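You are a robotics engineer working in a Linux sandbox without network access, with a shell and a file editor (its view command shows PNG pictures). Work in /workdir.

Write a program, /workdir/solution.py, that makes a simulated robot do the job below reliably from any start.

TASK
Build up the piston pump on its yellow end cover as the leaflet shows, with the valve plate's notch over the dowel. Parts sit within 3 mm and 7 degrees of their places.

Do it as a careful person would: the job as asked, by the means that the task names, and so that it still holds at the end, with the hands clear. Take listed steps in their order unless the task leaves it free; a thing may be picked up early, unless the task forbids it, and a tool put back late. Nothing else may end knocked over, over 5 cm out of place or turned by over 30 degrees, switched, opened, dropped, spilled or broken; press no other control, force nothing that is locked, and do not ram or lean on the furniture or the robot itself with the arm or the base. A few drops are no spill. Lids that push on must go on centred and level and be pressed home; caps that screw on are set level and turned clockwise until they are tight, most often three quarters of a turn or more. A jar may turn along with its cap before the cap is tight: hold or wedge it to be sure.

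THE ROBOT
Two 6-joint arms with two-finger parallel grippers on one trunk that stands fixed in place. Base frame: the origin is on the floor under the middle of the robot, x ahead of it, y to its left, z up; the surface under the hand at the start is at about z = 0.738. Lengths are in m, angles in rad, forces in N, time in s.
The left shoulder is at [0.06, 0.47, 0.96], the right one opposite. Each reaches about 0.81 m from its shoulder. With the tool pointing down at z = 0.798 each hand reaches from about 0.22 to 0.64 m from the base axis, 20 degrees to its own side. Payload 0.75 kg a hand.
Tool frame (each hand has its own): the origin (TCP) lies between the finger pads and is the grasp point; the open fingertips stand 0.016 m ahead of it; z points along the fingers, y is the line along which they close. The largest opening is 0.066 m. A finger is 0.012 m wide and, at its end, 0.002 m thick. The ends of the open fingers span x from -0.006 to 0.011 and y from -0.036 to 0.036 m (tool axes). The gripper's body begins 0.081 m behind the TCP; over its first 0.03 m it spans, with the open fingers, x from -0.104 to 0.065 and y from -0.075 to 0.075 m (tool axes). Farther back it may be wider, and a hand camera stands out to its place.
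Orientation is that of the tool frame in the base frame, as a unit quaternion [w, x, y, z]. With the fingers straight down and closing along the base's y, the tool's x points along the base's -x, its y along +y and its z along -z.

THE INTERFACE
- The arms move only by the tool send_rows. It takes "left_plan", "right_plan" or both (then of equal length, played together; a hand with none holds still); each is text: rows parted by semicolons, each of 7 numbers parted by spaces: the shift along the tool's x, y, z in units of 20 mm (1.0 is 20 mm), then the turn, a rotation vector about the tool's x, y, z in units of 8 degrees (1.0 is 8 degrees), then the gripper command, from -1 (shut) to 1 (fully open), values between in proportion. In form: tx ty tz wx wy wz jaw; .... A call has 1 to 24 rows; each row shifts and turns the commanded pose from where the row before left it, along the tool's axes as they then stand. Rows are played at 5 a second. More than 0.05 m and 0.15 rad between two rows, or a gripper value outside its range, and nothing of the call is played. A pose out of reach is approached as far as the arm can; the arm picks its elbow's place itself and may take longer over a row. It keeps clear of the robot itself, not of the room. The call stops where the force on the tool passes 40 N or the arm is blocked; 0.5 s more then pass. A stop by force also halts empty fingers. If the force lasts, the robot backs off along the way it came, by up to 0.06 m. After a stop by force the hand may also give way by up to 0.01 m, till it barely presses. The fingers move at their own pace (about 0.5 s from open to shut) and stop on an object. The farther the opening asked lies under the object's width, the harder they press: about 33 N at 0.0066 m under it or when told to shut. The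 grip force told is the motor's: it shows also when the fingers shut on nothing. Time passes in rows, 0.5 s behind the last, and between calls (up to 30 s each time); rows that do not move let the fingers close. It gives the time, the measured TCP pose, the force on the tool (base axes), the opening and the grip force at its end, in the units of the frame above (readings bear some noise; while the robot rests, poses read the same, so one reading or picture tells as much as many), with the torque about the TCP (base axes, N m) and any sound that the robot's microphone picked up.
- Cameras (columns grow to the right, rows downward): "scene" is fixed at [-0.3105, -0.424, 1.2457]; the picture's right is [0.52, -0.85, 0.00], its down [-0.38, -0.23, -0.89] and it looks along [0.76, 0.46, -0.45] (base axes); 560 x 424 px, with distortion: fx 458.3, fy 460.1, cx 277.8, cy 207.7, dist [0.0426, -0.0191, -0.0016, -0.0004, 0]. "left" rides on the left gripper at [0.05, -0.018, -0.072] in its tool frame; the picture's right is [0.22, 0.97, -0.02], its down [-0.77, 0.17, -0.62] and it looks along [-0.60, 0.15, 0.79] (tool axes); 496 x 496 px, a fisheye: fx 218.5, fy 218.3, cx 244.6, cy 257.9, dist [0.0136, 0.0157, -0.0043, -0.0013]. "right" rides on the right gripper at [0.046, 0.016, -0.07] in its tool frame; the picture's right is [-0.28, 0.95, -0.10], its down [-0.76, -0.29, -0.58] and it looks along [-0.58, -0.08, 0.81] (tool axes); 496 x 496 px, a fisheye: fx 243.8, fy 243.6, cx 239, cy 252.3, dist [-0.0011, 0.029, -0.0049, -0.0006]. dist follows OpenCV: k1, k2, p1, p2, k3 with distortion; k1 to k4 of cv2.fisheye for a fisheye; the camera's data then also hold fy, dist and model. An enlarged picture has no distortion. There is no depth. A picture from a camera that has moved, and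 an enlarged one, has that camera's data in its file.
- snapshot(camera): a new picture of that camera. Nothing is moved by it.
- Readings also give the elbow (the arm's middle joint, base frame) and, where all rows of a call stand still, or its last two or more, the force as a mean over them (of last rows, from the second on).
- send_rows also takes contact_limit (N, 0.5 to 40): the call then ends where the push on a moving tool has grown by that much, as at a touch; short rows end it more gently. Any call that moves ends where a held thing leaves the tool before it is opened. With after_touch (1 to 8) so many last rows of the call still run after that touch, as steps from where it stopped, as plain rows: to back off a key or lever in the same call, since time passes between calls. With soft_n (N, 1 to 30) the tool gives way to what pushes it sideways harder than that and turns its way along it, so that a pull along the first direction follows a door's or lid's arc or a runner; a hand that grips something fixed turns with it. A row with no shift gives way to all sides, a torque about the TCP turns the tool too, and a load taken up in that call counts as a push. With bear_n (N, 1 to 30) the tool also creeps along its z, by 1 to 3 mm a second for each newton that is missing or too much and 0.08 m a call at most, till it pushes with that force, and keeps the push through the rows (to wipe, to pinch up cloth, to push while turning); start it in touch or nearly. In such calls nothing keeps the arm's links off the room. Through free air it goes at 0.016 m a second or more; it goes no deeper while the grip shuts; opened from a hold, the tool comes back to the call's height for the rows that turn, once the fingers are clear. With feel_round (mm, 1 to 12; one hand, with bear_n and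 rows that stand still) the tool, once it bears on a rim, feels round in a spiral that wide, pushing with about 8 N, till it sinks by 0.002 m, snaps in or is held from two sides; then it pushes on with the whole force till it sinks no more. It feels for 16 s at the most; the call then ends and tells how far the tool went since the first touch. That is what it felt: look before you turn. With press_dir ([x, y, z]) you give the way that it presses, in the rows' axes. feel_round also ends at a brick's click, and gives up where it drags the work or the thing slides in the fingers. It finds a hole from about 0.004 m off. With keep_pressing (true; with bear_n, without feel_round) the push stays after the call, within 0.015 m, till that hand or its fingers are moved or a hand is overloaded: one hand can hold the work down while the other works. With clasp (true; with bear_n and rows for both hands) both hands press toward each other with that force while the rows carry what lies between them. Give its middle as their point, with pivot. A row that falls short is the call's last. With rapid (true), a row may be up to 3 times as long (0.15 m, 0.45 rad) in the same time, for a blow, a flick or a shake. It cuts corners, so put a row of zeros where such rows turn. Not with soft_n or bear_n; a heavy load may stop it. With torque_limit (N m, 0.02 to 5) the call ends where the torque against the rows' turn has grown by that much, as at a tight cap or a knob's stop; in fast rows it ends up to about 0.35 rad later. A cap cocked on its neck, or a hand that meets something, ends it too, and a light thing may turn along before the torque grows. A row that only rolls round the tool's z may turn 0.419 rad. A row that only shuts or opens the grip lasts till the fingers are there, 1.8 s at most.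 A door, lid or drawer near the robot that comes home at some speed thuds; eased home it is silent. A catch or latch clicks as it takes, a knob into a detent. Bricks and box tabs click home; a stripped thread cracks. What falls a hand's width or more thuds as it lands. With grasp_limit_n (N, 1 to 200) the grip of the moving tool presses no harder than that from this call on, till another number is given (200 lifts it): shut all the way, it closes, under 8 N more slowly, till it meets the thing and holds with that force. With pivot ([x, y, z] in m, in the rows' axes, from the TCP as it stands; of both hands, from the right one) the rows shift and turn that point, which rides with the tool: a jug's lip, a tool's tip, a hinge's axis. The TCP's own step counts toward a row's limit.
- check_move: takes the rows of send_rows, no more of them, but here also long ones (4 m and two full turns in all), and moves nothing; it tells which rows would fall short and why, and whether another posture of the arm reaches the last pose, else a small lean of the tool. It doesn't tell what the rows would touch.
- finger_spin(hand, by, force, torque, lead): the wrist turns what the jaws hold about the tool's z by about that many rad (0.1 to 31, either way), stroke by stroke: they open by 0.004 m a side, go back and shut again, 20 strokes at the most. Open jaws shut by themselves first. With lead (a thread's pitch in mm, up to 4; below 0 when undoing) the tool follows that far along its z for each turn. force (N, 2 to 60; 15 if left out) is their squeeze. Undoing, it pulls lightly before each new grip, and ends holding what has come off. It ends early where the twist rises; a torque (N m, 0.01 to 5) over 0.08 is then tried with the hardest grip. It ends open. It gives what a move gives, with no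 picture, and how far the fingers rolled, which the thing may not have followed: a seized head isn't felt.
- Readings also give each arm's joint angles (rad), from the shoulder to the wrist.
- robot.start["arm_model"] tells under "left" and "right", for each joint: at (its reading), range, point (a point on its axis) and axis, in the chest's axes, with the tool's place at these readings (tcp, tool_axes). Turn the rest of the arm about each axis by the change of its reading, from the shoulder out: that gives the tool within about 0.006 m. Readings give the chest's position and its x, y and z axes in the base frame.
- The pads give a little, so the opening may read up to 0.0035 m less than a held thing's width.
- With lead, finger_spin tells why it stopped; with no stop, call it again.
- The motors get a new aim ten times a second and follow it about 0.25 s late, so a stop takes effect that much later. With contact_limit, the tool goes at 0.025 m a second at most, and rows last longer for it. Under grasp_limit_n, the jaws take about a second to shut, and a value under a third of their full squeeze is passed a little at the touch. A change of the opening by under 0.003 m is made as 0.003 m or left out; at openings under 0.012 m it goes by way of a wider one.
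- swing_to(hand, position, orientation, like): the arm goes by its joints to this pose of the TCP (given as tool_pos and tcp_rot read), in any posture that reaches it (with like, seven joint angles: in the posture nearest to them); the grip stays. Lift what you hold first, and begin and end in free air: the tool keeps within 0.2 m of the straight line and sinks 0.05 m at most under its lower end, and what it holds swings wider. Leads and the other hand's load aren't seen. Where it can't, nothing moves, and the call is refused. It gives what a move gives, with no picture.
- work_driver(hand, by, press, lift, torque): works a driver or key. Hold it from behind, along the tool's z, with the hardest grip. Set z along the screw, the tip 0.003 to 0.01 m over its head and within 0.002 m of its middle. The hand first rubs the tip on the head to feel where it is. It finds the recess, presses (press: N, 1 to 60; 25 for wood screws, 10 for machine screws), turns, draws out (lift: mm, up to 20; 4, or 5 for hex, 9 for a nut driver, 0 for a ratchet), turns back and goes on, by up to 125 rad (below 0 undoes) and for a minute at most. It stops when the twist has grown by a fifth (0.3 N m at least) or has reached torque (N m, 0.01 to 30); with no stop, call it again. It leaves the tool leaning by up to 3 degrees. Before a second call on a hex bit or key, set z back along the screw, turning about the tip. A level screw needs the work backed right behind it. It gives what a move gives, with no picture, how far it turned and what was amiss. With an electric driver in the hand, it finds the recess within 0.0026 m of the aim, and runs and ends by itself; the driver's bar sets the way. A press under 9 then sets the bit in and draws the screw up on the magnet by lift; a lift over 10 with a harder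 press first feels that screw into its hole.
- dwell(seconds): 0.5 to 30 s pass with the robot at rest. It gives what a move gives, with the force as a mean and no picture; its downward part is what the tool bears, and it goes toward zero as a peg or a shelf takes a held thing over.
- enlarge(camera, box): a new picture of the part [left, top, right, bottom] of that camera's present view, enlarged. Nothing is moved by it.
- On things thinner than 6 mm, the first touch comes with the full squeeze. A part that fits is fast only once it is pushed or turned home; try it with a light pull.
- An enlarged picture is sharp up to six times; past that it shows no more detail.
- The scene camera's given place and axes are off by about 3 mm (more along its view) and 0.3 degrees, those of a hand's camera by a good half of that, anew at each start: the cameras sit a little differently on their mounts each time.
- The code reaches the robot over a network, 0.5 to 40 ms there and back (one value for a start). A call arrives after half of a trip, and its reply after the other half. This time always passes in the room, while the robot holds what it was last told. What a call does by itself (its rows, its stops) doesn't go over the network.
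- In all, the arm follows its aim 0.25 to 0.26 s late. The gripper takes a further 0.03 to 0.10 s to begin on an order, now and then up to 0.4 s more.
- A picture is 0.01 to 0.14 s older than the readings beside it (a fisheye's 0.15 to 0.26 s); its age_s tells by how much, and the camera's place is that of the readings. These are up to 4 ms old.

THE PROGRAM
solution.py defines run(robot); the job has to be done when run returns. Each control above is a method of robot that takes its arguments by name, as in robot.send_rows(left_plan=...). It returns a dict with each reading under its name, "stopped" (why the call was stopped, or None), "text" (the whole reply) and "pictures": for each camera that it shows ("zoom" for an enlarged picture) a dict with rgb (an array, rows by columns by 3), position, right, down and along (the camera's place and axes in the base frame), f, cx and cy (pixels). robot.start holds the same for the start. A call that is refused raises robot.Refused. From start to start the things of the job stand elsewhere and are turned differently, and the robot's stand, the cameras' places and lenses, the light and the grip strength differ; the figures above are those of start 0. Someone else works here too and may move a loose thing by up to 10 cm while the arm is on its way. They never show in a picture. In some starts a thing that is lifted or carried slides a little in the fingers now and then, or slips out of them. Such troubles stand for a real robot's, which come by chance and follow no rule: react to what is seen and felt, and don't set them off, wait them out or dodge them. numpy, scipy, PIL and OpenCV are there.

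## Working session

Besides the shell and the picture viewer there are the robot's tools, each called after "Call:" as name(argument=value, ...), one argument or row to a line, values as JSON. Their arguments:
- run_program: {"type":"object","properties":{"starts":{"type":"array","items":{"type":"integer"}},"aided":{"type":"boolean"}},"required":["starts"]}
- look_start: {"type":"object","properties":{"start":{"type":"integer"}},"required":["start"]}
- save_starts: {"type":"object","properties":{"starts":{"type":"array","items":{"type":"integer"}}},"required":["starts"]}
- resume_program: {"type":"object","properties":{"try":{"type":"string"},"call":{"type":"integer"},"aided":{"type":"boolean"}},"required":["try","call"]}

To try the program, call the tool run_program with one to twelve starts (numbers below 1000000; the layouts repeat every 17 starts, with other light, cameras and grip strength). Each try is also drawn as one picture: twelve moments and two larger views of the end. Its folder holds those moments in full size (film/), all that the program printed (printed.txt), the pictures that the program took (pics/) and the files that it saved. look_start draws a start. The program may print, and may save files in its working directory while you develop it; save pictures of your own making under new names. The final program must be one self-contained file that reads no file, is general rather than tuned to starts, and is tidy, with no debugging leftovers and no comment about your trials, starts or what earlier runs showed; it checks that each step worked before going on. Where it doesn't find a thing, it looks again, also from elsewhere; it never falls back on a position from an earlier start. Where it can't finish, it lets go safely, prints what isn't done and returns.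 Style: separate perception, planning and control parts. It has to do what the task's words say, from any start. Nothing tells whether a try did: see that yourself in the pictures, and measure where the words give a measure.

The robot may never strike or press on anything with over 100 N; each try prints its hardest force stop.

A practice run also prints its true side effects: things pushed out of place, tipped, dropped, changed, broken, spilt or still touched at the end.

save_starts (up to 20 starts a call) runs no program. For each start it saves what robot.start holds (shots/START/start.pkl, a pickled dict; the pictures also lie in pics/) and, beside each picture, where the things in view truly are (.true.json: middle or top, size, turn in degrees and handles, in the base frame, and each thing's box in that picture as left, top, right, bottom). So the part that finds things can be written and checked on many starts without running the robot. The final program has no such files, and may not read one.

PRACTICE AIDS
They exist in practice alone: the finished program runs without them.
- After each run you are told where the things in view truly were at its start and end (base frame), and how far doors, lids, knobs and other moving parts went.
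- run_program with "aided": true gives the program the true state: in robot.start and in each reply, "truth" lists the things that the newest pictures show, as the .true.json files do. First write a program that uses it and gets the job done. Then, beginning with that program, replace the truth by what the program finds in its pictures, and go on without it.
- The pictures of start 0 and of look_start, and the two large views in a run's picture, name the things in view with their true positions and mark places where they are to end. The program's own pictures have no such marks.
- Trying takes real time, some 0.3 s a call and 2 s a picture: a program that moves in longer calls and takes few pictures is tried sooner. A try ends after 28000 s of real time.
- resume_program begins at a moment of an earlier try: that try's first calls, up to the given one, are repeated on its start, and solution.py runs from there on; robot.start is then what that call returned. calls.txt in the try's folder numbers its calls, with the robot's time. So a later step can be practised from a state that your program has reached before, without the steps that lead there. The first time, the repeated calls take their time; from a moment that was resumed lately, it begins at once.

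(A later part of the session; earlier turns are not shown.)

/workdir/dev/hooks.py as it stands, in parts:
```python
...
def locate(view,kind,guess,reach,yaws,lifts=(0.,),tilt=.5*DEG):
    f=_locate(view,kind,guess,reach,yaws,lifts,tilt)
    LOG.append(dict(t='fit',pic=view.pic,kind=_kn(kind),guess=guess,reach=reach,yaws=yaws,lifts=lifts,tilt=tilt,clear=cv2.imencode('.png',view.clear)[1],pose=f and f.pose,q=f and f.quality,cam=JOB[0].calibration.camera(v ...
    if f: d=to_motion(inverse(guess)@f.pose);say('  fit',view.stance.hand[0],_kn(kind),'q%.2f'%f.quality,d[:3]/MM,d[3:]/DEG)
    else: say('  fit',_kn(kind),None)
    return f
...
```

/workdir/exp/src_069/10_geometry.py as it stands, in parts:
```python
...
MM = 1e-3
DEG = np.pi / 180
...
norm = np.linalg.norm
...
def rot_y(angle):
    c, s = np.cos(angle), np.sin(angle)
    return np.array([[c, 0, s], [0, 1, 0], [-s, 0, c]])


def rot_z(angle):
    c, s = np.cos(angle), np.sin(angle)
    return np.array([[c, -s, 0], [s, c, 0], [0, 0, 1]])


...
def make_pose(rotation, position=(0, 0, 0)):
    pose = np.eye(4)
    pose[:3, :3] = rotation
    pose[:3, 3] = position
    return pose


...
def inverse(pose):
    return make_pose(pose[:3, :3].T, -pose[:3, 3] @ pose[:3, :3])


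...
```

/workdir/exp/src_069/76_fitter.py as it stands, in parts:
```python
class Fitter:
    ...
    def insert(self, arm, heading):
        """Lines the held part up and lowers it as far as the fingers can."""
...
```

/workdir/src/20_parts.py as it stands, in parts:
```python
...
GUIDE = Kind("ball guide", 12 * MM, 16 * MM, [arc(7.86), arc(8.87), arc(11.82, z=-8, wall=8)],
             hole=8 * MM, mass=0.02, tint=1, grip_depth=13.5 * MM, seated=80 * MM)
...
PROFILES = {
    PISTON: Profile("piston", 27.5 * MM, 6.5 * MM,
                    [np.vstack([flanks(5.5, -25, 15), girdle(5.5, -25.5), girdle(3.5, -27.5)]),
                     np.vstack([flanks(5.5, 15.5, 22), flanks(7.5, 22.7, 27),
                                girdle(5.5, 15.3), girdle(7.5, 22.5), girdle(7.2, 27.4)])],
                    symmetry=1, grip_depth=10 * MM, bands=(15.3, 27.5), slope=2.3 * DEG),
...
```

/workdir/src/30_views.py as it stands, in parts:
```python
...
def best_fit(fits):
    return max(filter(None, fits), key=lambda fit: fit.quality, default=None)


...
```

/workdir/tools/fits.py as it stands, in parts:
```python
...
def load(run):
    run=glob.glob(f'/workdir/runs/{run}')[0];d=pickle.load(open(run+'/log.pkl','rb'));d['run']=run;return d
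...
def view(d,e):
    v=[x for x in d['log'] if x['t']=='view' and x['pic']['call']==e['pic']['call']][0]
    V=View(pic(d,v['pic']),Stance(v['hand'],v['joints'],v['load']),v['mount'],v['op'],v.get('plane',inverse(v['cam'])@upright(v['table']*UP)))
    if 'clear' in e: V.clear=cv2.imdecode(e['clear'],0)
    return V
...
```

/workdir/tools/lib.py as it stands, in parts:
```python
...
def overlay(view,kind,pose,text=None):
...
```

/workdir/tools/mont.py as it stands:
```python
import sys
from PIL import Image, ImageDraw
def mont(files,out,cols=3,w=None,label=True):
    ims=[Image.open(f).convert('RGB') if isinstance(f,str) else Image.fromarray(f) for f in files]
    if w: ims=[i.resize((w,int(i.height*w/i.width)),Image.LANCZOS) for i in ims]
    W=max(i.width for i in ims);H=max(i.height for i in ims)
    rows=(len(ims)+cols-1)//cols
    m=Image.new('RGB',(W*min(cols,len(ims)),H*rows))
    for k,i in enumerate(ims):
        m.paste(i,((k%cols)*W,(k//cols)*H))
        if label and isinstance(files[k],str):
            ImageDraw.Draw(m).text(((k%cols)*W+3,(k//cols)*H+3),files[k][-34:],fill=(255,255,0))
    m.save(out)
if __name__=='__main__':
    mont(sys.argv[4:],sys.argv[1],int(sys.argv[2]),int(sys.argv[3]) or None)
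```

View /workdir/v/a.png

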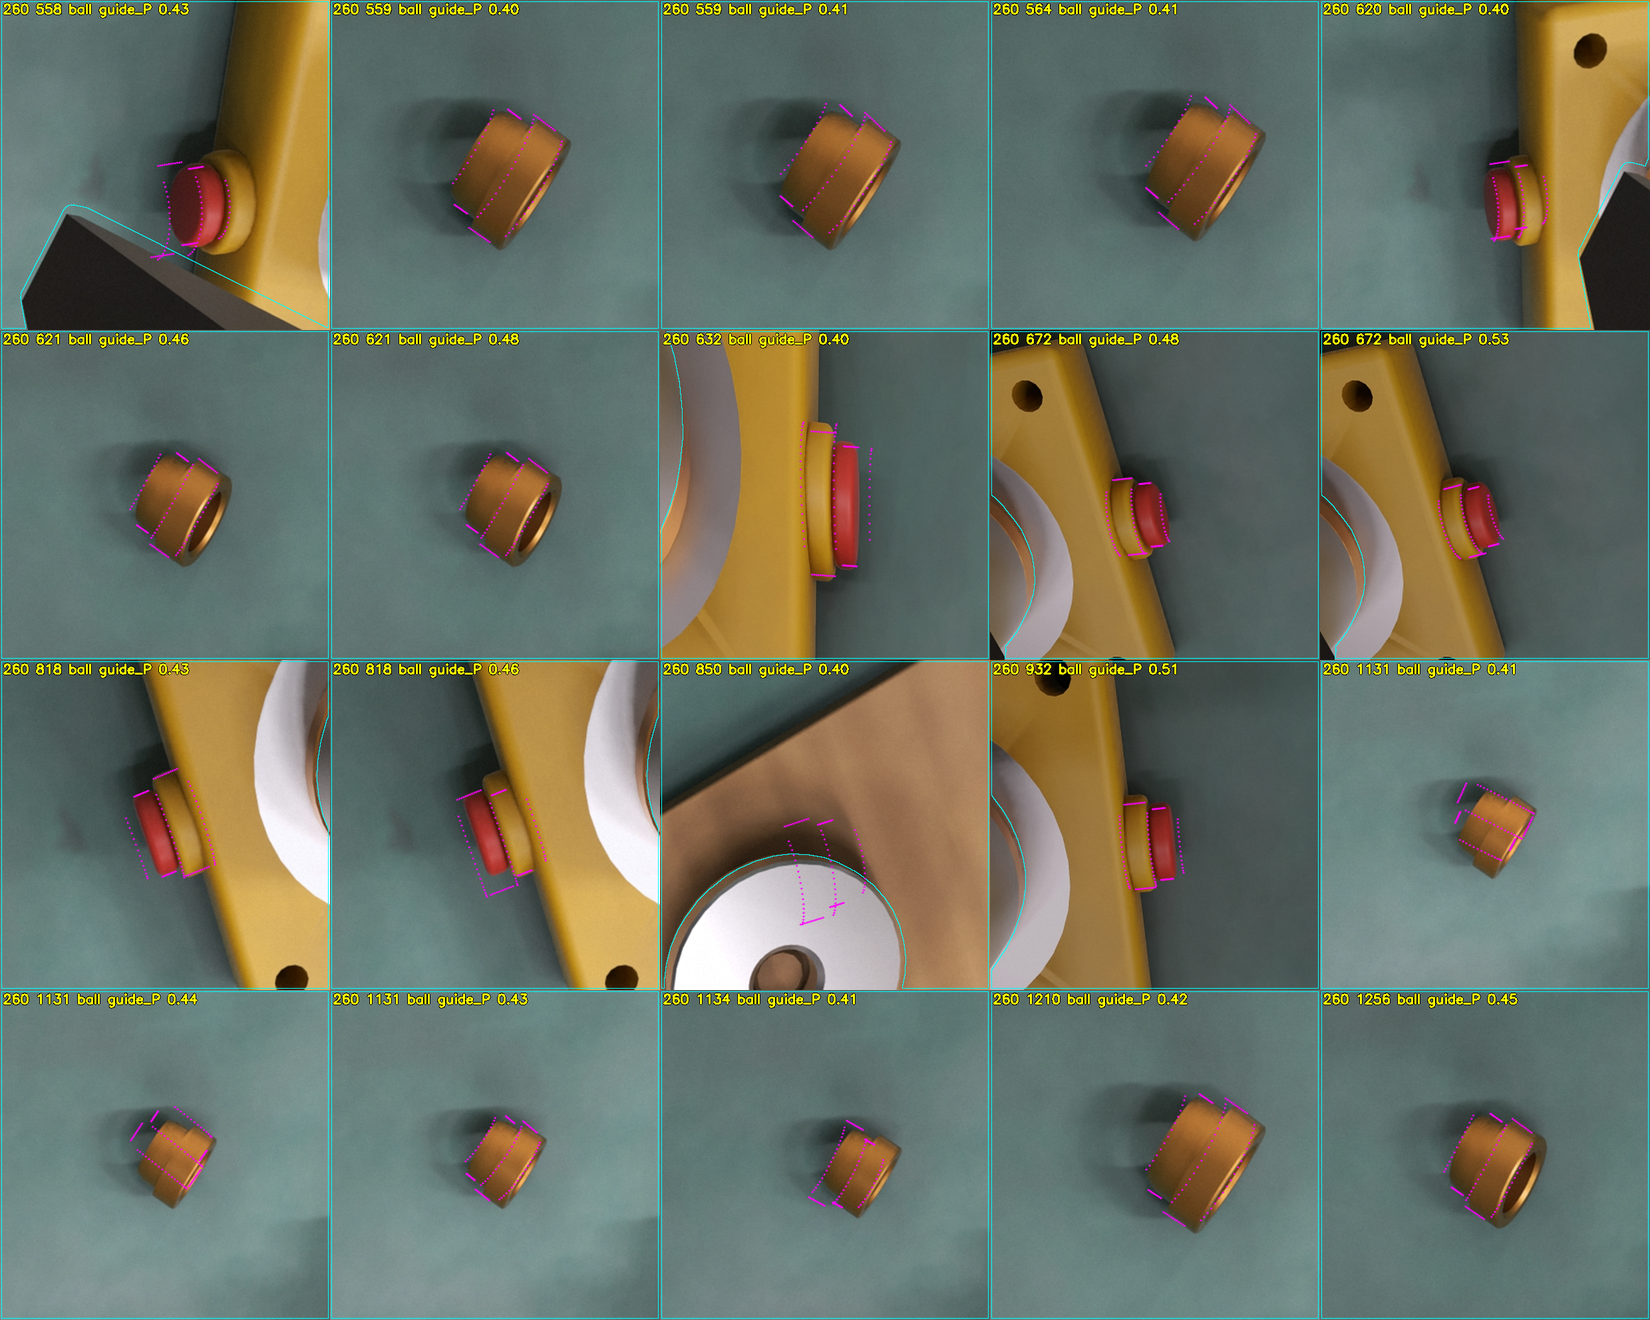

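```bash
cd /workdir && cat tools/lib.py | head -40 && cat tools/tune4.py && cat dev/hooks.py | head -120
```

```text
import os; os.environ.setdefault('OMP_NUM_THREADS','1'); os.environ.setdefault('OPENBLAS_NUM_THREADS','1')
import glob,sys,pickle,time
sys.path.insert(0,'/workdir/tools')
from mont import mont
for _f in sorted(glob.glob('/workdir/src/[0-8]*.py')): exec(compile(open(_f).read(),_f,'exec'))
np.set_printoptions(precision=2,suppress=True,linewidth=200)
def overlay(view,kind,pose,text=None):
    im=view.rgb.copy();c=view.clear
    im[(cv2.dilate(c,None)-c)>0]=(0,255,255)
    if pose is not None:
        for u in view.lens.project(apply(pose,kind.edges[:,:3])):
            if abs(u).max()<3000: cv2.circle(im,(int(round(u[0]*16)),int(round(u[1]*16))),14,(255,0,255),-1,cv2.LINE_AA,4)
    if text: cv2.putText(im,text,(4,20),0,.65,(0,0,0),4);cv2.putText(im,text,(4,20),0,.65,(255,255,0),2)
    return im
import sys;sys.path.insert(0,'/workdir/tools')
from fits import *
A=pickle.load(open('/tmp/guides.pkl','rb'))
def mk(dd):
    v=View.__new__(View);v.__dict__=dict(dd);l=Lens.__new__(Lens);l.__dict__=dd['lens'];v.lens=l;return v
U=replace(GUIDE,curves=[arc(7.9,z=-1.2),arc(8.95,polarity=-1),arc(11.45,bevel=.45)])
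G=replace(GUIDE,curves=[arc(7.86),arc(8.87,polarity=1),arc(11.82,z=-8,wall=8)])
R=[]
for a in A:
    v=mk(a[3]);e=a[4]
    R.append((a[5],a[6],*[locate(v,K,e['guess'],e['reach'],e['yaws'],e['lifts'],e['tilt']).quality for K in (G,U)]))
R=np.array(R);up=R[:,0]>R[:,1]
print('inverted',R[~up].T)
X=R[up];print('upright, least margin');print(X[np.argsort(X[:,0]-X[:,3])[:15]].T);print('polarity loss');print(X[np.argsort(X[:,2]-X[:,0])[:15]].T)


# ---- development hooks ----
import pickle, time, traceback
cv2.setNumThreads(1)
np.set_printoptions(precision=2, suppress=True, linewidth=220)
PICS=[];LOG=[];CALL=[0];TRUTH=[];NOW=[0.];JOB=[None];T0=time.time()
class _Robot:
    def __init__(s,r): s._r=r;s.start=r.start;s.Refused=r.Refused;s.note(r.start)
    def note(s,rep):
        for t in rep.get('truth',[]) or []:
            TRUTH[:]=[o for o in TRUTH if not(o['name']==t['name'] and ('piston' not in t['name'] or 'block' in t['name'] or norm(np.subtract(o['centre'],t['centre']))<.005))]+[t]
    def __getattr__(s,n):
        def f(**k):
            rep=getattr(s._r,n)(**k);CALL[0]+=1;s.note(rep);NOW[0]=rep.get('time',NOW[0])
            for c,p in (rep.get('pictures') or {}).items(): p['call']=CALL[0];p['cam']=c;PICS.append(CALL[0])
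            if 'out of reach' in rep.get('text',''): say('REPLY',[l for l in rep['text'].split('\n') if 'reach' in l])
            if rep.get('stopped') or 'ound' in rep.get('text','').replace('round',''): say('REPLY',rep.get('stopped'),[l for l in rep['text'].split('\n') if 'ound' in l])
            return rep
        return f
TRACE=open('trace.txt','w')
def say(*a): print('%4d %4.0f/%.0f'%(CALL[0],NOW[0],time.time()-T0),*a,flush=True,file=TRACE)
def wrapm(cls,name,after=None,before=None):
    old=getattr(cls,name)
    def f(*a,**k):
        if before: before(*a,**k)
        r=old(*a,**k)
        if after: after(r,*a,**k)
        return r
    setattr(cls,name,f)
def _v(r,v,p,st,mount,op,plane):
    v.pic={k:x for k,x in p.items() if k!='rgb'};v.op=op
    LOG.append(dict(t='view',pic=v.pic,hand=st.hand,joints=st.joints,load=st.load,mount=mount,op=op,plane=plane,cam=JOB[0].calibration.camera(st),table=JOB[0].calibration.table))
wrapm(View,'__init__',_v)
wrapm(Job,'__init__',before=lambda j,r:JOB.__setitem__(0,j))
_locate=locate
def _kn(k): return 'rotor%d'%ROTORS.index(k) if k in ROTORS else k.name+'_P'*(k in PROFILES.values())+'_U'*(k in UNDERSIDES.values())
def locate(view,kind,guess,reach,yaws,lifts=(0.,),tilt=.5*DEG):
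    f=_locate(view,kind,guess,reach,yaws,lifts,tilt)
    LOG.append(dict(t='fit',pic=view.pic,kind=_kn(kind),guess=guess,reach=reach,yaws=yaws,lifts=lifts,tilt=tilt,clear=cv2.imencode('.png',view.clear)[1],pose=f and f.pose,q=f and f.quality,cam=JOB[0].calibration.camera(view.stance)))
    if f: d=to_motion(inverse(guess)@f.pose);say('  fit',view.stance.hand[0],_kn(kind),'q%.2f'%f.quality,d[:3]/MM,d[3:]/DEG)
    else: say('  fit',_kn(kind),None)
    return f
wrapm(Arm,'_send',lambda r,a,*x:LOG.append(dict(t='send',call=CALL[0],hand=a.hand,aim=a.aim,joints=a.joints,tool=a.tool,op=a.opening,terms=a.slack.terms.copy(),load=a.load,ft=a._ft)))
wrapm(Arm,'_read',lambda r,a,rep:setattr(a,'_ft',np.r_[rep[a.hand+'_ft_force'],rep[a.hand+'_ft_torque']]))
wrapm(Arm,'_drive',lambda r,a,path,ways,*x:LOG[-1].update(ways=ways,n=len(path)))
wrapm(Arm,'_best_shift',lambda r,a,*x:setattr(a,'_b',r))
def _st(r,a,g,p,*x,**k):
    LOG[-1].update(miss=a.miss(g,p),turn=to_motion(inverse(g)@a.tool)[3:],b=a._b);say('    step',a.miss(g,p)/MM,LOG[-1]['turn']/DEG,'f %.1f'%a.upward_force)
wrapm(Arm,'step',_st)
wrapm(Arm,'follow',lambda r,a,P,*x,**k:say('    follow',P[-1][:3,3]/MM,(a.tool[:3,3]-P[-1][:3,3])/MM))
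wrapm(Arm,'set_opening',lambda r,a,o,*x,**k:say('    open %.1f -> %.1f'%(o/MM,a.opening/MM)))
wrapm(Handler,'pick',before=lambda j,t,p,*x,**k:say('PICK',t.kind.name,t.top/MM,p.hand,'lean %.0f head %.0f -> %.0f cost %.2f'%(p.lean/DEG,wrap(p.pick_heading)/DEG,wrap(p.place_heading)/DEG,p.cost),'real %.0f cpu %.0f'%(time.time()-T0,time.process_time())))
wrapm(Bench,'record',lambda r,b,t,f,*x,**k:say('  rec',t.kind.name,t.top/MM,'%.1f'%(yaw_of(t.pose)/DEG),'dz %.1f'%((b.pose_of(f)[2,3]-t.top[2])/MM)))
wrapm(Bench,'observe_held',lambda r,b,a:say('  HELD',a.held.kind.name,r,to_motion(a.hold@inverse(a._h))[3:]/DEG,(a.hold-a._h)[:3,3]/MM,'tilt %.1f'%(tilt_of(a.tool@a.hold)/DEG),'M %.2f'%norm(a._ft[3:5])),lambda b,a:setattr(a,'_h',a.hold))
def _sw(r,b,a,w):
    LOG.append(dict(t='swing',call=CALL[0],tool=a.tool,hold=a._h,cam=w.camera));say('SWING',r,to_motion(a.hold@inverse(a._h))[3:]/DEG)
wrapm(Bench,'observe_swing',_sw,lambda b,a,w:setattr(a,'_h',a.hold))
wrapm(Bench,'observe_lying',lambda r,b,a,t:say('LYING',t.kind.name,r,t.top/MM,t.pose[:3,2]))
wrapm(Fitter,'_enter',lambda r,j,a,*x:say('ENTER',r))
wrapm(Handler,'set_down',before=lambda j,a,st,*x:say('SETDOWN',a.hand,a.held.kind.name,st.top/MM))
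wrapm(Job,'recover',before=lambda j:(say('RECOVER'),_ck(j,'rk')))
wrapm(Arm,'approach',lambda r,a,g,p,t:say('  APPROACH',a.miss(g,p)/MM))
wrapm(Fitter,'insert',lambda r,j,a,*x:say('INSERT',a.held.kind.name,r))
wrapm(Bench,'observe_rotor',lambda r,b,a:say('  ROTOR',a.hand,r,(b.all(RETAINER)[0].top-b.all(COVER)[0].top)/MM,'%.1f'%(yaw_of(b.all(RETAINER)[0].pose)/DEG)))
wrapm(Bench,'find_over',lambda r,b,a,t,seat,*x:say('SITS',t.kind.name,None if not r else (t.pose-seat)[:3,3]/MM,'' if not r else '%.1f'%(wrap(yaw_of(t.pose)-yaw_of(seat),TURN/max(t.kind.symmetry,1))/DEG)))
wrapm(Bench,'record_loose',lambda r,b,t,f:t.level or say('  ODD',t.kind.name,t.top/MM,'tilt %.1f'%(tilt_of(t.pose)/DEG)))
wrapm(Arm,'lower',lambda r,a,*x,**k:say('  LOWER %.1f f %.1f -> %.1f'%(r/MM,a._f0,a.upward_force)),lambda a,*x,**k:setattr(a,'_f0',a.upward_force))
wrapm(Steady,'hold',lambda r,s:say('STEADY %.0f %.0f F%.0f'%(s.heading/DEG,s.lean/DEG,s.force),s.arm._ft))
wrapm(Arm,'_restate_aim',lambda r,a:say('RESTATE',a.hand,(a.tool-a._t)[:3,3]/MM),lambda a:setattr(a,'_t',a.tool))
wrapm(Arm,'press',lambda r,a,g,p,l:say('  PRESS left %.1f force %.1f'%(r/MM,l),a.miss(g,p)/MM))
wrapm(Arm,'bear',lambda r,a,P,f:say('    bear',a.hand[0],'%.1f'%f,a.tool[2,3]/MM,(a.tool-P[-1])[:3,3]/MM,a.upward_force))
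wrapm(Failed,'__init__',lambda r,e,*x:say('TROUBLE',*x))
class _P(pickle.Pickler):
    def persistent_id(s,o):
        if isinstance(o,_Robot): return 'ROBOT'
        if isinstance(o,Kind) and o in UNDERSIDES.values(): return 'UNDERSIDES[%s]'%('BARREL' if o.wide else 'GUIDE')
        if isinstance(o,Kind) or (isinstance(o,type) and globals().get(o.__name__) is o): return [k for k,v in globals().items() if v is o][0]
class _U(pickle.Unpickler):
    def persistent_load(s,n): return eval(n)
def _ck(j,n='ck'): say('CHECKPOINT',n,j.pump.to_do()[0].name);j._rec=n=='rk';_P(open('ck_%d.pkl'%CALL[0],'wb'),1).dump(j)
wrapm(Job,'fit_next',before=_ck)
wrapm(Job,'gather_pistons',before=_ck)
_run=run
def run(robot):
    try: _run(_Robot(robot))
    except BaseException: print(traceback.format_exc()[-300:]);say(traceback.format_exc())
    finally:
        c=JOB[0].calibration
        say('END real %.0f cpu %.0f'%(time.time()-T0,time.process_time()))
        pickle.dump(dict(log=LOG,piccalls=PICS,truth=TRUTH,errors=c.errors,table=c.table,mounts=c.nominal_mounts,things=[(t.kind.name,t.pose,t.fitted) for t in JOB[0].bench.things]),open('log.pkl','wb'))
wrapm(Arm,'shove',lambda r,a,g,p:say('  SHOVE',a._m/MM,'->',a.miss(g,p)/MM),lambda a,g,p:setattr(a,'_m',a.miss(g,p)))
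wrapm(Fitter,'_sink',before=lambda f,a,h:a.held.kind is THRUST and say('SINK from',f.pump.runout()/MM))
wrapm(Pump,'is_home',lambda r,p,t:t.kind not in (PISTON,VALVE,SHAFT) and say('RUNOUT',t.kind.name,r,(t.top-p.part(COVER).top)[:2]/MM,'shaft',p.runout()[:2]/MM,'%.2f'%(norm(p.runout())/MM)))
```

```bash
cd /workdir && cat src/50_planning.py && grep -n "def lies" -A6 src/*.py && grep -n "slope" src/*.py
```

```text
# ------------------------------------------------------------------------------------------------
# Planning
# ------------------------------------------------------------------------------------------------

def box_points(x, y, z, spacing=15):
    """Points on the faces of a box whose limits are given in mm."""
    limits = np.array([x, y, z])
    ticks = [np.linspace(low, high, int((high - low) / spacing) + 2) for low, high in limits]
    points = np.array(list(itertools.product(*ticks)))
    return points[((points == limits[:, 0]) | (points == limits[:, 1])).any(1)] * MM


GRIPPER_BOXES = [((-30, 30), (-75, 75), (-100, -70)), ((-113, -57), (-23, 23), (-125, -95)),
                 ((40, 68), (-35, 35), (-92, -68))]
GRIPPER_BODY = np.vstack([box_points(*box) for box in GRIPPER_BOXES])
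ROBOT_BODY = [Solid(upright((0, 0, 0.838)), 0.3, half=(0.176, 0.7)),
              *(Solid(upright((*chain.shoulder[:2], top)), top - 0.8, radius)
                for chain in CHAINS.values() for top, radius in ((0.877, 0.141), (1.1, 0.11)))]


def hand_points(opening):
    """Points on the surface of the hand, in the tool frame."""
    backs = np.array([0, 2, 4, 7, 10, 14, 18, 24, 30, 38, 46, 56, 66, 76]) * MM
    sections = np.array([finger_section(back, opening, side) for back in backs for side in (-1, 1)])
    between = [share * sections + (1 - share) * sections[:, [1, 0, 3, 2]] for share in (1, 2 / 3)]
    return np.vstack([np.reshape(between, (-1, 3)), GRIPPER_BODY])


def hand_solids(tool):
    """A hand that stands wide open, as an obstacle for the other."""
    wrist = ((-35, 35), (-40, 40), (-240, -100))
    fingers = [(x, sorted(side * np.array(y)), z) for side in (-1, 1)
               for x, y, z in (((-6, 13), (29, 36), (-5, 16)), ((-30, 24), (29, 56), (-70, -5)))]
    solids = []
    for box in np.array([*GRIPPER_BOXES, wrist, *fingers]) * MM:
        size = box[:, 1] - box[:, 0]
        solids.append(Solid(tool @ upright([*box[:2].mean(1), box[2, 1]]), size[2], half=tuple(size[:2] / 2)))
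    return solids


def clearance(tool, points, solids):
    """The room left round points of the tool frame; less of it counts far from the fingertips."""
    placed = apply(tool, points)
    doubt = 0.03 * norm(points - FINGER_END * UP, axis=1)
    return min((solid.distances(placed) - doubt).min() for solid in solids)


def shortfall(margin, comfortable):
    """A cost that grows as a margin shrinks, and is endless once the margin is used up."""
    margin = np.asarray(margin) / comfortable
    return np.inf if margin.min() < 0 else float((np.maximum(1 - margin, 0)**2).sum())


def grip_pose(depth, heading, lean):
    """The tool pose, in a part's frame, whose fingers end at its axis and that deep under its top."""
    rotation = tool_rotation(heading, lean)
    corners = finger_section(0.0, 0.0, 1)[:2] @ rotation.T
    share = np.clip(0.5 - 0.7 * lean, 0.1, 0.9)
    beyond = np.interp(lean / DEG, [-45, 0, 48, 60], [-1.5 * MM, 0, 0, 4 * MM])
    pad = (1 - share) * corners[0] + share * corners[1] - beyond * direction(heading)
    return make_pose(rotation, -np.array([pad[0], pad[1], corners[:, 2].min() + depth]))


@dataclass
class Station:
    """A place where the fingers close or open on a part, and what they need there."""

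    pose: np.ndarray      # the part's
    depth: float
    opening: float
    rise: float           # the hand comes and goes straight over this height
    solids: list
    load: float = 0.0
    endwise: bool = False

    def __post_init__(self):
        self.top = self.pose[:3, 3]
        self.solids = [solid for solid in self.solids if solid.distances(self.top[None])[0] < 0.2]
        self.points = hand_points(self.opening)

    def grip(self, heading, lean, height=0.0):
        """The tool pose that far over the grip.

        The lean is reckoned from the part's axis. A part that lies is taken along it, whatever the heading,
        or a quarter turn from that if by its ends.
        """
        if not lies(self.pose):
            return shifted(with_yaw(self.pose, 0) @ grip_pose(self.depth, heading, lean), height * UP)
        axis, way = self.pose[:3, 2], np.copysign(1, lean)
        heading = np.arctan2(way * axis[1], way * axis[0]) + self.endwise * TURN / 4
        tool = grip_pose(6.5 * MM, heading, lean - way * TURN / 4)
        return shifted(tool, self.top - (self.depth - 6 * MM) * axis + height * UP)


@dataclass
class Plan:
    hand: str
    lean: float
    pick_heading: float
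    place_heading: float
    cost: float


class Planner:
    """Chooses grips and paths."""

    LOWER = np.array([-2.6, -1.7, 0.5, -2.6, 0.25, -2.97])
    UPPER = np.array([2.6, 1.18, 2.95, 2.6, 2.12, 2.97])
    COMFORT = np.array([[0.2, 0.1, 0.8, 0.5, 0.25, 0.12], [0.2, 0.1, 0.3, 0.5, 0.25, 0.12]])
    SPINS = np.arange(5, 360, 10) * DEG
    LEANS = np.array([0, 10, 20, 27, 33, 39, 44, 49, 55]) * DEG
    LIKED_LEAN = 30 * DEG
    LONGEST_SPAN = 0.597
    WRIST_RADIUS = 0.048
    LIFTING_TORQUE = 10.9    # the most under which a shoulder still rises
    OPEN_HAND = hand_points(FULL_OPENING)

    def __init__(self, calibration):
        self.calibration = calibration
        self.tried_plans = []    # for the part that is being fitted
        self.stagger = (0.0, 0.0)    # added to the leans and the spins of the grips that are considered

    def distrust(self, hand, pick_heading):
        """A cost for grips like those that have been tried in vain more than once."""
        alike = sum(plan.hand == hand and abs(wrap(plan.pick_heading - pick_heading)) < 25 * DEG
                    for plan in self.tried_plans)
        return max(alike - 1, 0)

    def strain(self, hand, tool):
        """A cost for nearing the joints' limits or the robot's own body."""
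        joints = self.calibration.joints(hand, tool)
        cost = shortfall([joints - self.LOWER, self.UPPER - joints], self.COMFORT)
        if np.isfinite(cost) and tool[0, 3] < 0.43:
            points = apply(CHAINS[hand].forward(joints), np.vstack([-Chain.HAND * UP, self.OPEN_HAND]))
            room = np.min([part.distances(points) for part in ROBOT_BODY], axis=0)
            cost += shortfall(min(room[0] - self.WRIST_RADIUS, room.min()) - 8 * MM, 0.015)
        return cost

    def overload(self, hand, tool, load):
        """By how much torque the shoulder would be too weak to lift that load."""
        torques = CHAINS[hand].weight_torques(self.calibration.joints(hand, tool, load), load)
        return max(torques[1] - self.LIFTING_TORQUE, 0)

    def station_cost(self, hand, station, heading, lean):
        tool = station.grip(heading, lean)
        cost = self.strain(hand, shifted(tool, station.rise * UP))
        if np.isfinite(cost):
            cost += self.strain(hand, tool) + 1.5 * self.overload(hand, tool, station.load)
        if np.isfinite(cost):
            cost += 3 * shortfall(clearance(tool, station.points, station.solids) + 1.5 * MM, 9 * MM)
        return cost

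    def can_reach(self, hand, station):
        """Whether that hand has an easy grip at a station."""
        bearing = CHAINS[hand].bearing(station.top)
        return any(self.station_cost(hand, station, bearing + spin, lean) < 2
                   for lean, spin in itertools.product(self.LEANS[3:7], self.SPINS))

    def leans(self, pick, place):
        """The leans from a part's axis that serve at both stations, each with a cost."""
        ways = (0,) if not lies(pick.pose) else (-1, 1) if lies(place.pose) else (-1,)
        return [(lean + way * TURN / 4, 5 * (lean - self.LIKED_LEAN)**2)
                for lean in self.LEANS + self.stagger[0] for way in ways]

    def spins(self, hand, station, lean):
        """The headings that a hand can choose from at a station, reckoned from the arm's bearing."""
        if lies(station.pose):
            return [(heading_of(station.grip(0, lean)) - CHAINS[hand].bearing(station.top)) % TURN]
        return self.SPINS + self.stagger[1]

    def plan(self, pick, place, hands, symmetry):
        """The best way to take a part from one station to another, or None.

        With a symmetry, the part has to end with the second station's yaw or one that comes to the same.
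        """
        found, turn = [], yaw_of(place.pose) - yaw_of(pick.pose)
        for hand, (lean, lean_cost) in itertools.product(hands, self.leans(pick, place)):
            if lies(pick.pose) and not np.isfinite(self.station_cost(hand, pick, 0, lean)):
                continue
            pick_bearing, place_bearing = (CHAINS[hand].bearing(station.top) for station in (pick, place))
            starts = {}
            for end_spin in self.spins(hand, place, lean):
                heading = place_bearing + end_spin
                end_cost = self.station_cost(hand, place, heading, lean)
                if not np.isfinite(end_cost):
                    continue
                spins = self.spins(hand, pick, lean) if not symmetry else (
                    heading - turn - pick_bearing + np.arange(symmetry) * TURN / symmetry) % TURN
                for spin in spins:
                    if spin not in starts:
                        starts[spin] = (self.station_cost(hand, pick, pick_bearing + spin, lean)
                                        + self.distrust(hand, pick_bearing + spin))
                    cost = (starts[spin] + end_cost + lean_cost + 0.15 * abs(spin - end_spin)
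                            + 0.1 * abs(wrap(end_spin)))
                    if np.isfinite(cost):
                        found.append(Plan(hand, lean, pick_bearing + spin, heading, cost))
        for plan in sorted(found, key=lambda plan: plan.cost)[:60]:
            poses = self.sweep(plan.hand, pick.grip(plan.pick_heading, plan.lean, pick.rise),
                               place.grip(plan.place_heading, plan.lean, place.rise))
            if all(np.isfinite(self.strain(plan.hand, tool)) for tool in poses):
                return plan
        return None

    def drag(self, hand, start, load, points, solids):
        """Poses that slide a load, round what is in its way, to where the shoulder can lift it."""
        def tool_at(cell):
            return shifted(start, np.append(cell, 0) * 0.01)

        @functools.cache
        def toll(cell):
            lack = max(0.012 - clearance(tool_at(cell), points, solids), 0)
            return 1 + (lack / (4 * MM))**2 + self.strain(hand, tool_at(cell))

        queue, reached = [(0.0, [(0, 0)])], set()
        while queue:
            cost, path = heapq.heappop(queue)
            if path[-1] in reached:
                continue
            if not self.overload(hand, tool_at(path[-1]), load + 0.02):
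                return [tool_at(cell) for a, b in zip([path[0], *path], path) for cell in np.linspace(a, b, 4)[1:]]
            reached.add(path[-1])
            for move in itertools.product((-1, 0, 1), repeat=2):
                cell = tuple(np.add(path[-1], move))
                if cell not in reached and np.isfinite(toll(cell)):
                    heapq.heappush(queue, (cost + norm(move) * toll(cell), [*path, cell]))
        return [start]

    def steadying_grip(self, hand, station, stroke):
        """The heading and lean of a low grip that can turn a part clockwise by a stroke, ending there."""
        bearing = CHAINS[hand].bearing(station.top)

        def cost(grip):
            heading, lean = grip
            return (sum(self.station_cost(hand, station, heading + back, lean) for back in (0, stroke / 2, stroke))
                    + 2 * (heading - bearing) - 3 * lean)

        best = min(itertools.product(bearing - np.arange(30, 56, 5) * DEG, np.arange(52, 70, 4) * DEG), key=cost)
        return best if np.isfinite(cost(best)) else None

    def viewpoint(self, hand, eye, solids, spin=0.35, lean=35 * DEG):
        """A tool pose that puts the camera at the eye, as near that spin and lean as may be."""
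        offset = self.calibration.mount(hand)[:3, 3]
        bearing = CHAINS[hand].bearing(eye)
        options = itertools.product(np.arange(0, 0.2, 0.02), [spin % TURN, *self.SPINS], [lean, *self.LEANS])
        for back, turn, slant in sorted(options, key=lambda o: 12 * o[0] + abs(o[1] - spin % TURN)
                                        + 2.5 * abs(o[2] - lean)):
            rotation = tool_rotation(bearing + turn, slant)
            tool = make_pose(rotation, eye - back * direction(bearing) - rotation @ offset)
            if self.strain(hand, tool) < 0.6 and clearance(tool, self.OPEN_HAND, solids) > 0.02:
                return tool
        return None

    def within_reach(self, hand, tool):
        """The pose, drawn toward the shoulder as far as the arm's length calls for."""
        bearing, distance, height = CHAINS[hand].wrist(tool)
        excess = distance - np.sqrt(self.LONGEST_SPAN**2 - height**2)
        return shifted(tool, -max(excess, 0) * direction(bearing))

    def within_bend(self, hand, tool):
        """The pose, tipped about the fingers as far as the wrist's limit calls for."""
        for _ in range(4):
            joints = self.calibration.joints(hand, tool)
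            if (excess := joints[4] - self.UPPER[4]) <= 0:
                break
            tipping = to_pose([0, 0, 0, *(-excess * CHAINS[hand].screws(joints)[3:, 4])])
            tool = make_pose((tipping @ tool)[:3, :3], tool[:3, 3])
        return tool

    @staticmethod
    def sweep(hand, start, end):
        """Poses that swing the hand round the shoulder, well clear of it, and keep what it holds upright."""
        chain = CHAINS[hand]
        ends, slants, nearest = [], [], 0.28
        for tool in (start, end):
            wrist = chain.wrist(tool)
            roll = chain.side * chain.solve(tool)[5]
            spin = np.pi - roll + wrap(heading_of(tool) - wrist[0] - np.pi + roll)
            ends.append(np.append(wrist, spin))
            slants.append(make_pose(rot_z(-heading_of(tool)) @ tool[:3, :3]))
            nearest = min(nearest, (tool[:3, 3] - chain.shoulder) @ direction(wrist[0]))
        change, slant = ends[1] - ends[0], to_motion(inverse(slants[0]) @ slants[1])
        length = norm(change * [0.6, 1, 1, 0.25]) + 0.25 * norm(slant)
        poses = []
        for share in np.linspace(0, 1, int(length / 0.02) + 2):
            bearing, distance, height, spin = ends[0] + share * change
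            rotation = rot_z(bearing + spin) @ (slants[0] @ to_pose(share * slant))[:3, :3]
            distance = max(distance, nearest - chain.HAND * rotation[:, 2] @ direction(bearing))
            wrist = chain.shoulder + distance * direction(bearing) + height * UP
            poses.append(make_pose(rotation, wrist + chain.HAND * rotation[:, 2]))
        return poses

    def route(self, hand, start, end, points, solids):
        """Legs from start to end: up, across as low as is safe, and down."""
        best_room, legs = -np.inf, None
        if level_distance(start, end) > 0.06:
            solids = [*solids, *ROBOT_BODY, Solid(upright((self.calibration.table + 0.05) * UP), 0.2, 2.0)]
        for cruise in min(start[2, 3], end[2, 3]) + np.arange(0, 0.3, 0.015):
            first, last = (self.within_reach(hand, shifted(tool, (cruise - tool[2, 3]) * UP))
                           if cruise > tool[2, 3] + 3 * MM else tool for tool in (start, end))
            across = [self.within_bend(hand, tool) for tool in self.sweep(hand, first, last)]
            wanted = min(0.018, 0.005 + 0.002 * len(across))
            room = np.inf
            for tool in across:
                room = min(room, clearance(tool, points, solids))
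                if room <= best_room:
                    break
            if room > best_room:
                best_room = room
                legs = [leg for leg in (straight(start, first), across, straight(last, end)) if leg]
            if room > wanted:
                break
        return legs


def straight(start, end):
    """Poses on the straight way between two poses; none if they are the same."""
    motion = to_motion(inverse(start) @ end)
    if norm(motion) < 1e-9:
        return []
    count = int(max(norm(motion[:3]) / 0.01, norm(motion[3:]) / 0.08)) + 2
    return [start @ to_pose(share * motion) for share in np.linspace(0, 1, count)]
src/10_geometry.py:117:def lies(pose):
src/10_geometry.py-118-    return tilt_of(pose) > 65 * DEG
src/10_geometry.py-119-
src/10_geometry.py-120-
src/10_geometry.py-121-def level_distance(a, b):
src/10_geometry.py-122-    return norm(a[:2, 3] - b[:2, 3])
src/10_geometry.py-123-
src/20_parts.py:90:    slope: float = 0.0        # of its axis, when it lies on something level
src/20_parts.py:164:                    symmetry=1, grip_depth=10 * MM, bands=(15.3, 27.5), slope=2.3 * DEG),
src/30_views.py:229:    slope = (np.column_stack([scaled, -(scaled * flat).sum(1)]) / points[:, 2:]) @ pose[:3, :3]
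src/30_views.py:230:    return lens.project(points), normals, np.hstack([slope, np.cross(edges[:, :3], slope)])
src/30_views.py:233:def find_edges(slopes, pixels, normals, polarity, reach):
src/30_views.py:237:    gx, gy = (sample(slope, probes) for slope in slopes)
src/30_views.py:252:    slopes = gradients(view.rgb, 0.8)
src/30_views.py:266:        across, found = find_edges(slopes, pixels + half[:, None] * normals, normals, edges[:, 6],
src/40_bench.py:89:        slope = profile.slope + np.arcsin((top - tip) / (2 * profile.radius))
src/40_bench.py:90:        return make_pose(rot_z(np.arctan2(pose[1, 0], pose[0, 0])) @ rot_y(-slope),
```

```bash
cd /workdir && cat > tools/tune5.py <<'EOF'
import sys;sys.path.insert(0,'/workdir/tools')
from fits import *
from multiprocessing import Pool
d=load('073_start260')
P=PROFILES[GUIDE]
E={}
for e in d['log']:
    if e['t']=='fit' and e['kind']=='ball guide_P':
        p=(e['cam']@e['guess'])[:3,3]
        if norm(p-[.552,.132,.7535])<.009: E.setdefault(e['pic']['call'],e)
def one(c):
    e=E[c];v=view(d,e);out=[];best=None
    for sl in (0,-8,-12,-15,-18,-21,-24):
        place=make_pose(rot_y(-sl*DEG),(e['cam']@e['guess'])[:3,3])
        fs=[]
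        for yaw in np.arange(0,360,10)*DEG:
            g=inverse(e['cam'])@make_pose(rot_z(yaw)@place[:3,:3],place[:3,3])
            fs.append(locate(v,P,g,.008,np.array([-4,0,4])*DEG,(0.,),2*DEG))
        f=best_fit(fs);W=e['cam']@f.pose
        out.append('%.2f(%.0f,%.0f,%.1f)'%(f.quality,np.arcsin(W[2,0])/DEG,np.arctan2(W[1,0],W[0,0])/DEG,(W[2,3]-d['table'])/MM))
        if best is None or f.quality>best.quality: best=f
    return c,out,overlay(v,P,best.pose,'%d %.2f'%(c,best.quality))
with Pool(8) as p: R=p.map(one,list(E)[:16])
for c,o,_ in R: print(c,*o)
mont([r[2] for r in R][:12],'/workdir/v/a.png',4,400)
EOF
nproc; time python3 tools/tune5.py
```

```text
2
532 0.33(-1,71,11.3) 0.56(-12,66,10.3) 0.62(-15,65,10.4) 0.86(-20,62,10.5) 0.86(-20,62,10.5) 0.88(-21,61,10.6) 0.86(-21,61,10.7)
559 0.40(-1,65,8.5) 0.57(-11,64,8.5) 0.57(-13,63,8.5) 0.78(-20,62,8.8) 0.78(-20,62,8.8) 0.77(-20,62,8.9) 0.75(-21,61,9.2)
564 0.43(-1,65,9.2) 0.54(-11,64,8.7) 0.60(-13,63,9.0) 0.49(-19,63,18.9) 0.49(-15,63,11.9) 0.45(-21,62,10.7) 0.52(-24,65,17.7)
621 0.48(-1,58,1.3) 0.57(-12,62,5.6) 0.56(-14,62,6.7) 0.59(-15,63,7.1) 0.59(-16,63,7.4) 0.58(-20,61,6.7) 0.59(-20,61,7.1)
775 0.38(-1,67,12.3) 0.50(-9,67,8.9) 0.54(-14,65,9.0) 0.92(-20,62,9.2) 0.92(-20,62,9.3) 0.90(-20,62,9.4) 0.89(-20,61,9.5)
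816 0.40(-1,61,9.5) 0.57(-15,60,5.0) 0.62(-16,60,5.3) 0.65(-16,60,5.5) 0.65(-16,60,5.5) 0.71(-20,61,6.0) 0.71(-20,61,6.2)
1071 0.38(-1,-110,17.0) 0.49(-15,61,8.1) 0.59(-16,64,8.4) 0.60(-16,64,8.7) 0.58(-17,63,8.8) 0.56(-17,63,8.8) 0.77(-21,61,8.6)
1131 0.44(-1,57,8.6) 0.54(-9,61,7.1) 0.57(-12,60,7.1) 0.64(-18,61,6.3) 0.63(-20,61,6.6) 0.61(-20,61,6.9) 0.60(-21,61,7.3)
1134 0.43(1,-29,11.1) 0.53(-8,58,8.7) 0.55(-14,62,14.2) 0.53(-16,63,15.4) 0.50(-20,61,5.2) 0.53(-21,61,4.8) 0.54(-24,61,4.1)
1178 0.41(-0,72,11.1) 0.50(-10,68,10.2) 0.59(-15,65,10.2) 0.63(-16,64,10.2) 0.92(-20,61,10.3) 0.89(-21,61,10.3) 0.90(-21,61,10.4)
1206 0.40(1,158,15.4) 0.57(-10,63,9.4) 0.56(-13,63,9.4) 0.59(-14,63,9.5) 0.68(-20,62,9.6) 0.67(-20,61,9.7) 0.64(-21,61,9.9)
1210 0.39(-0,65,9.2) 0.51(-9,64,18.6) 0.55(-16,64,16.7) 0.55(-15,62,13.1) 0.70(-19,62,6.8) 0.46(-21,60,13.2) 0.46(-23,62,8.9)
1256 0.42(-0,-116,7.0) 0.59(-11,61,4.3) 0.60(-13,61,4.8) 0.62(-14,61,5.1) 0.81(-20,61,5.3) 0.81(-20,61,5.7) 0.78(-20,61,6.1)
1412 0.35(-1,65,8.6) 0.53(-11,66,8.0) 0.86(-19,62,8.3) 0.87(-20,62,8.3) 0.87(-20,62,8.4) 0.85(-20,62,8.4) 0.85(-20,62,8.6)
1452 0.39(-1,61,7.7) 0.48(-10,59,4.7) 0.59(-15,61,4.8) 0.62(-16,60,4.8) 0.58(-16,61,5.2) 0.65(-16,60,5.0) 0.68(-20,61,5.1)
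1708 0.39(-1,-113,13.1) 0.55(-15,64,8.1) 0.56(-16,64,8.3) 0.56(-16,63,8.4) 0.60(-17,60,9.0) 0.68(-21,61,8.4) 0.68(-21,61,8.5)
real	0m39.475s
user	0m57.519s
sys	0m18.853s
```

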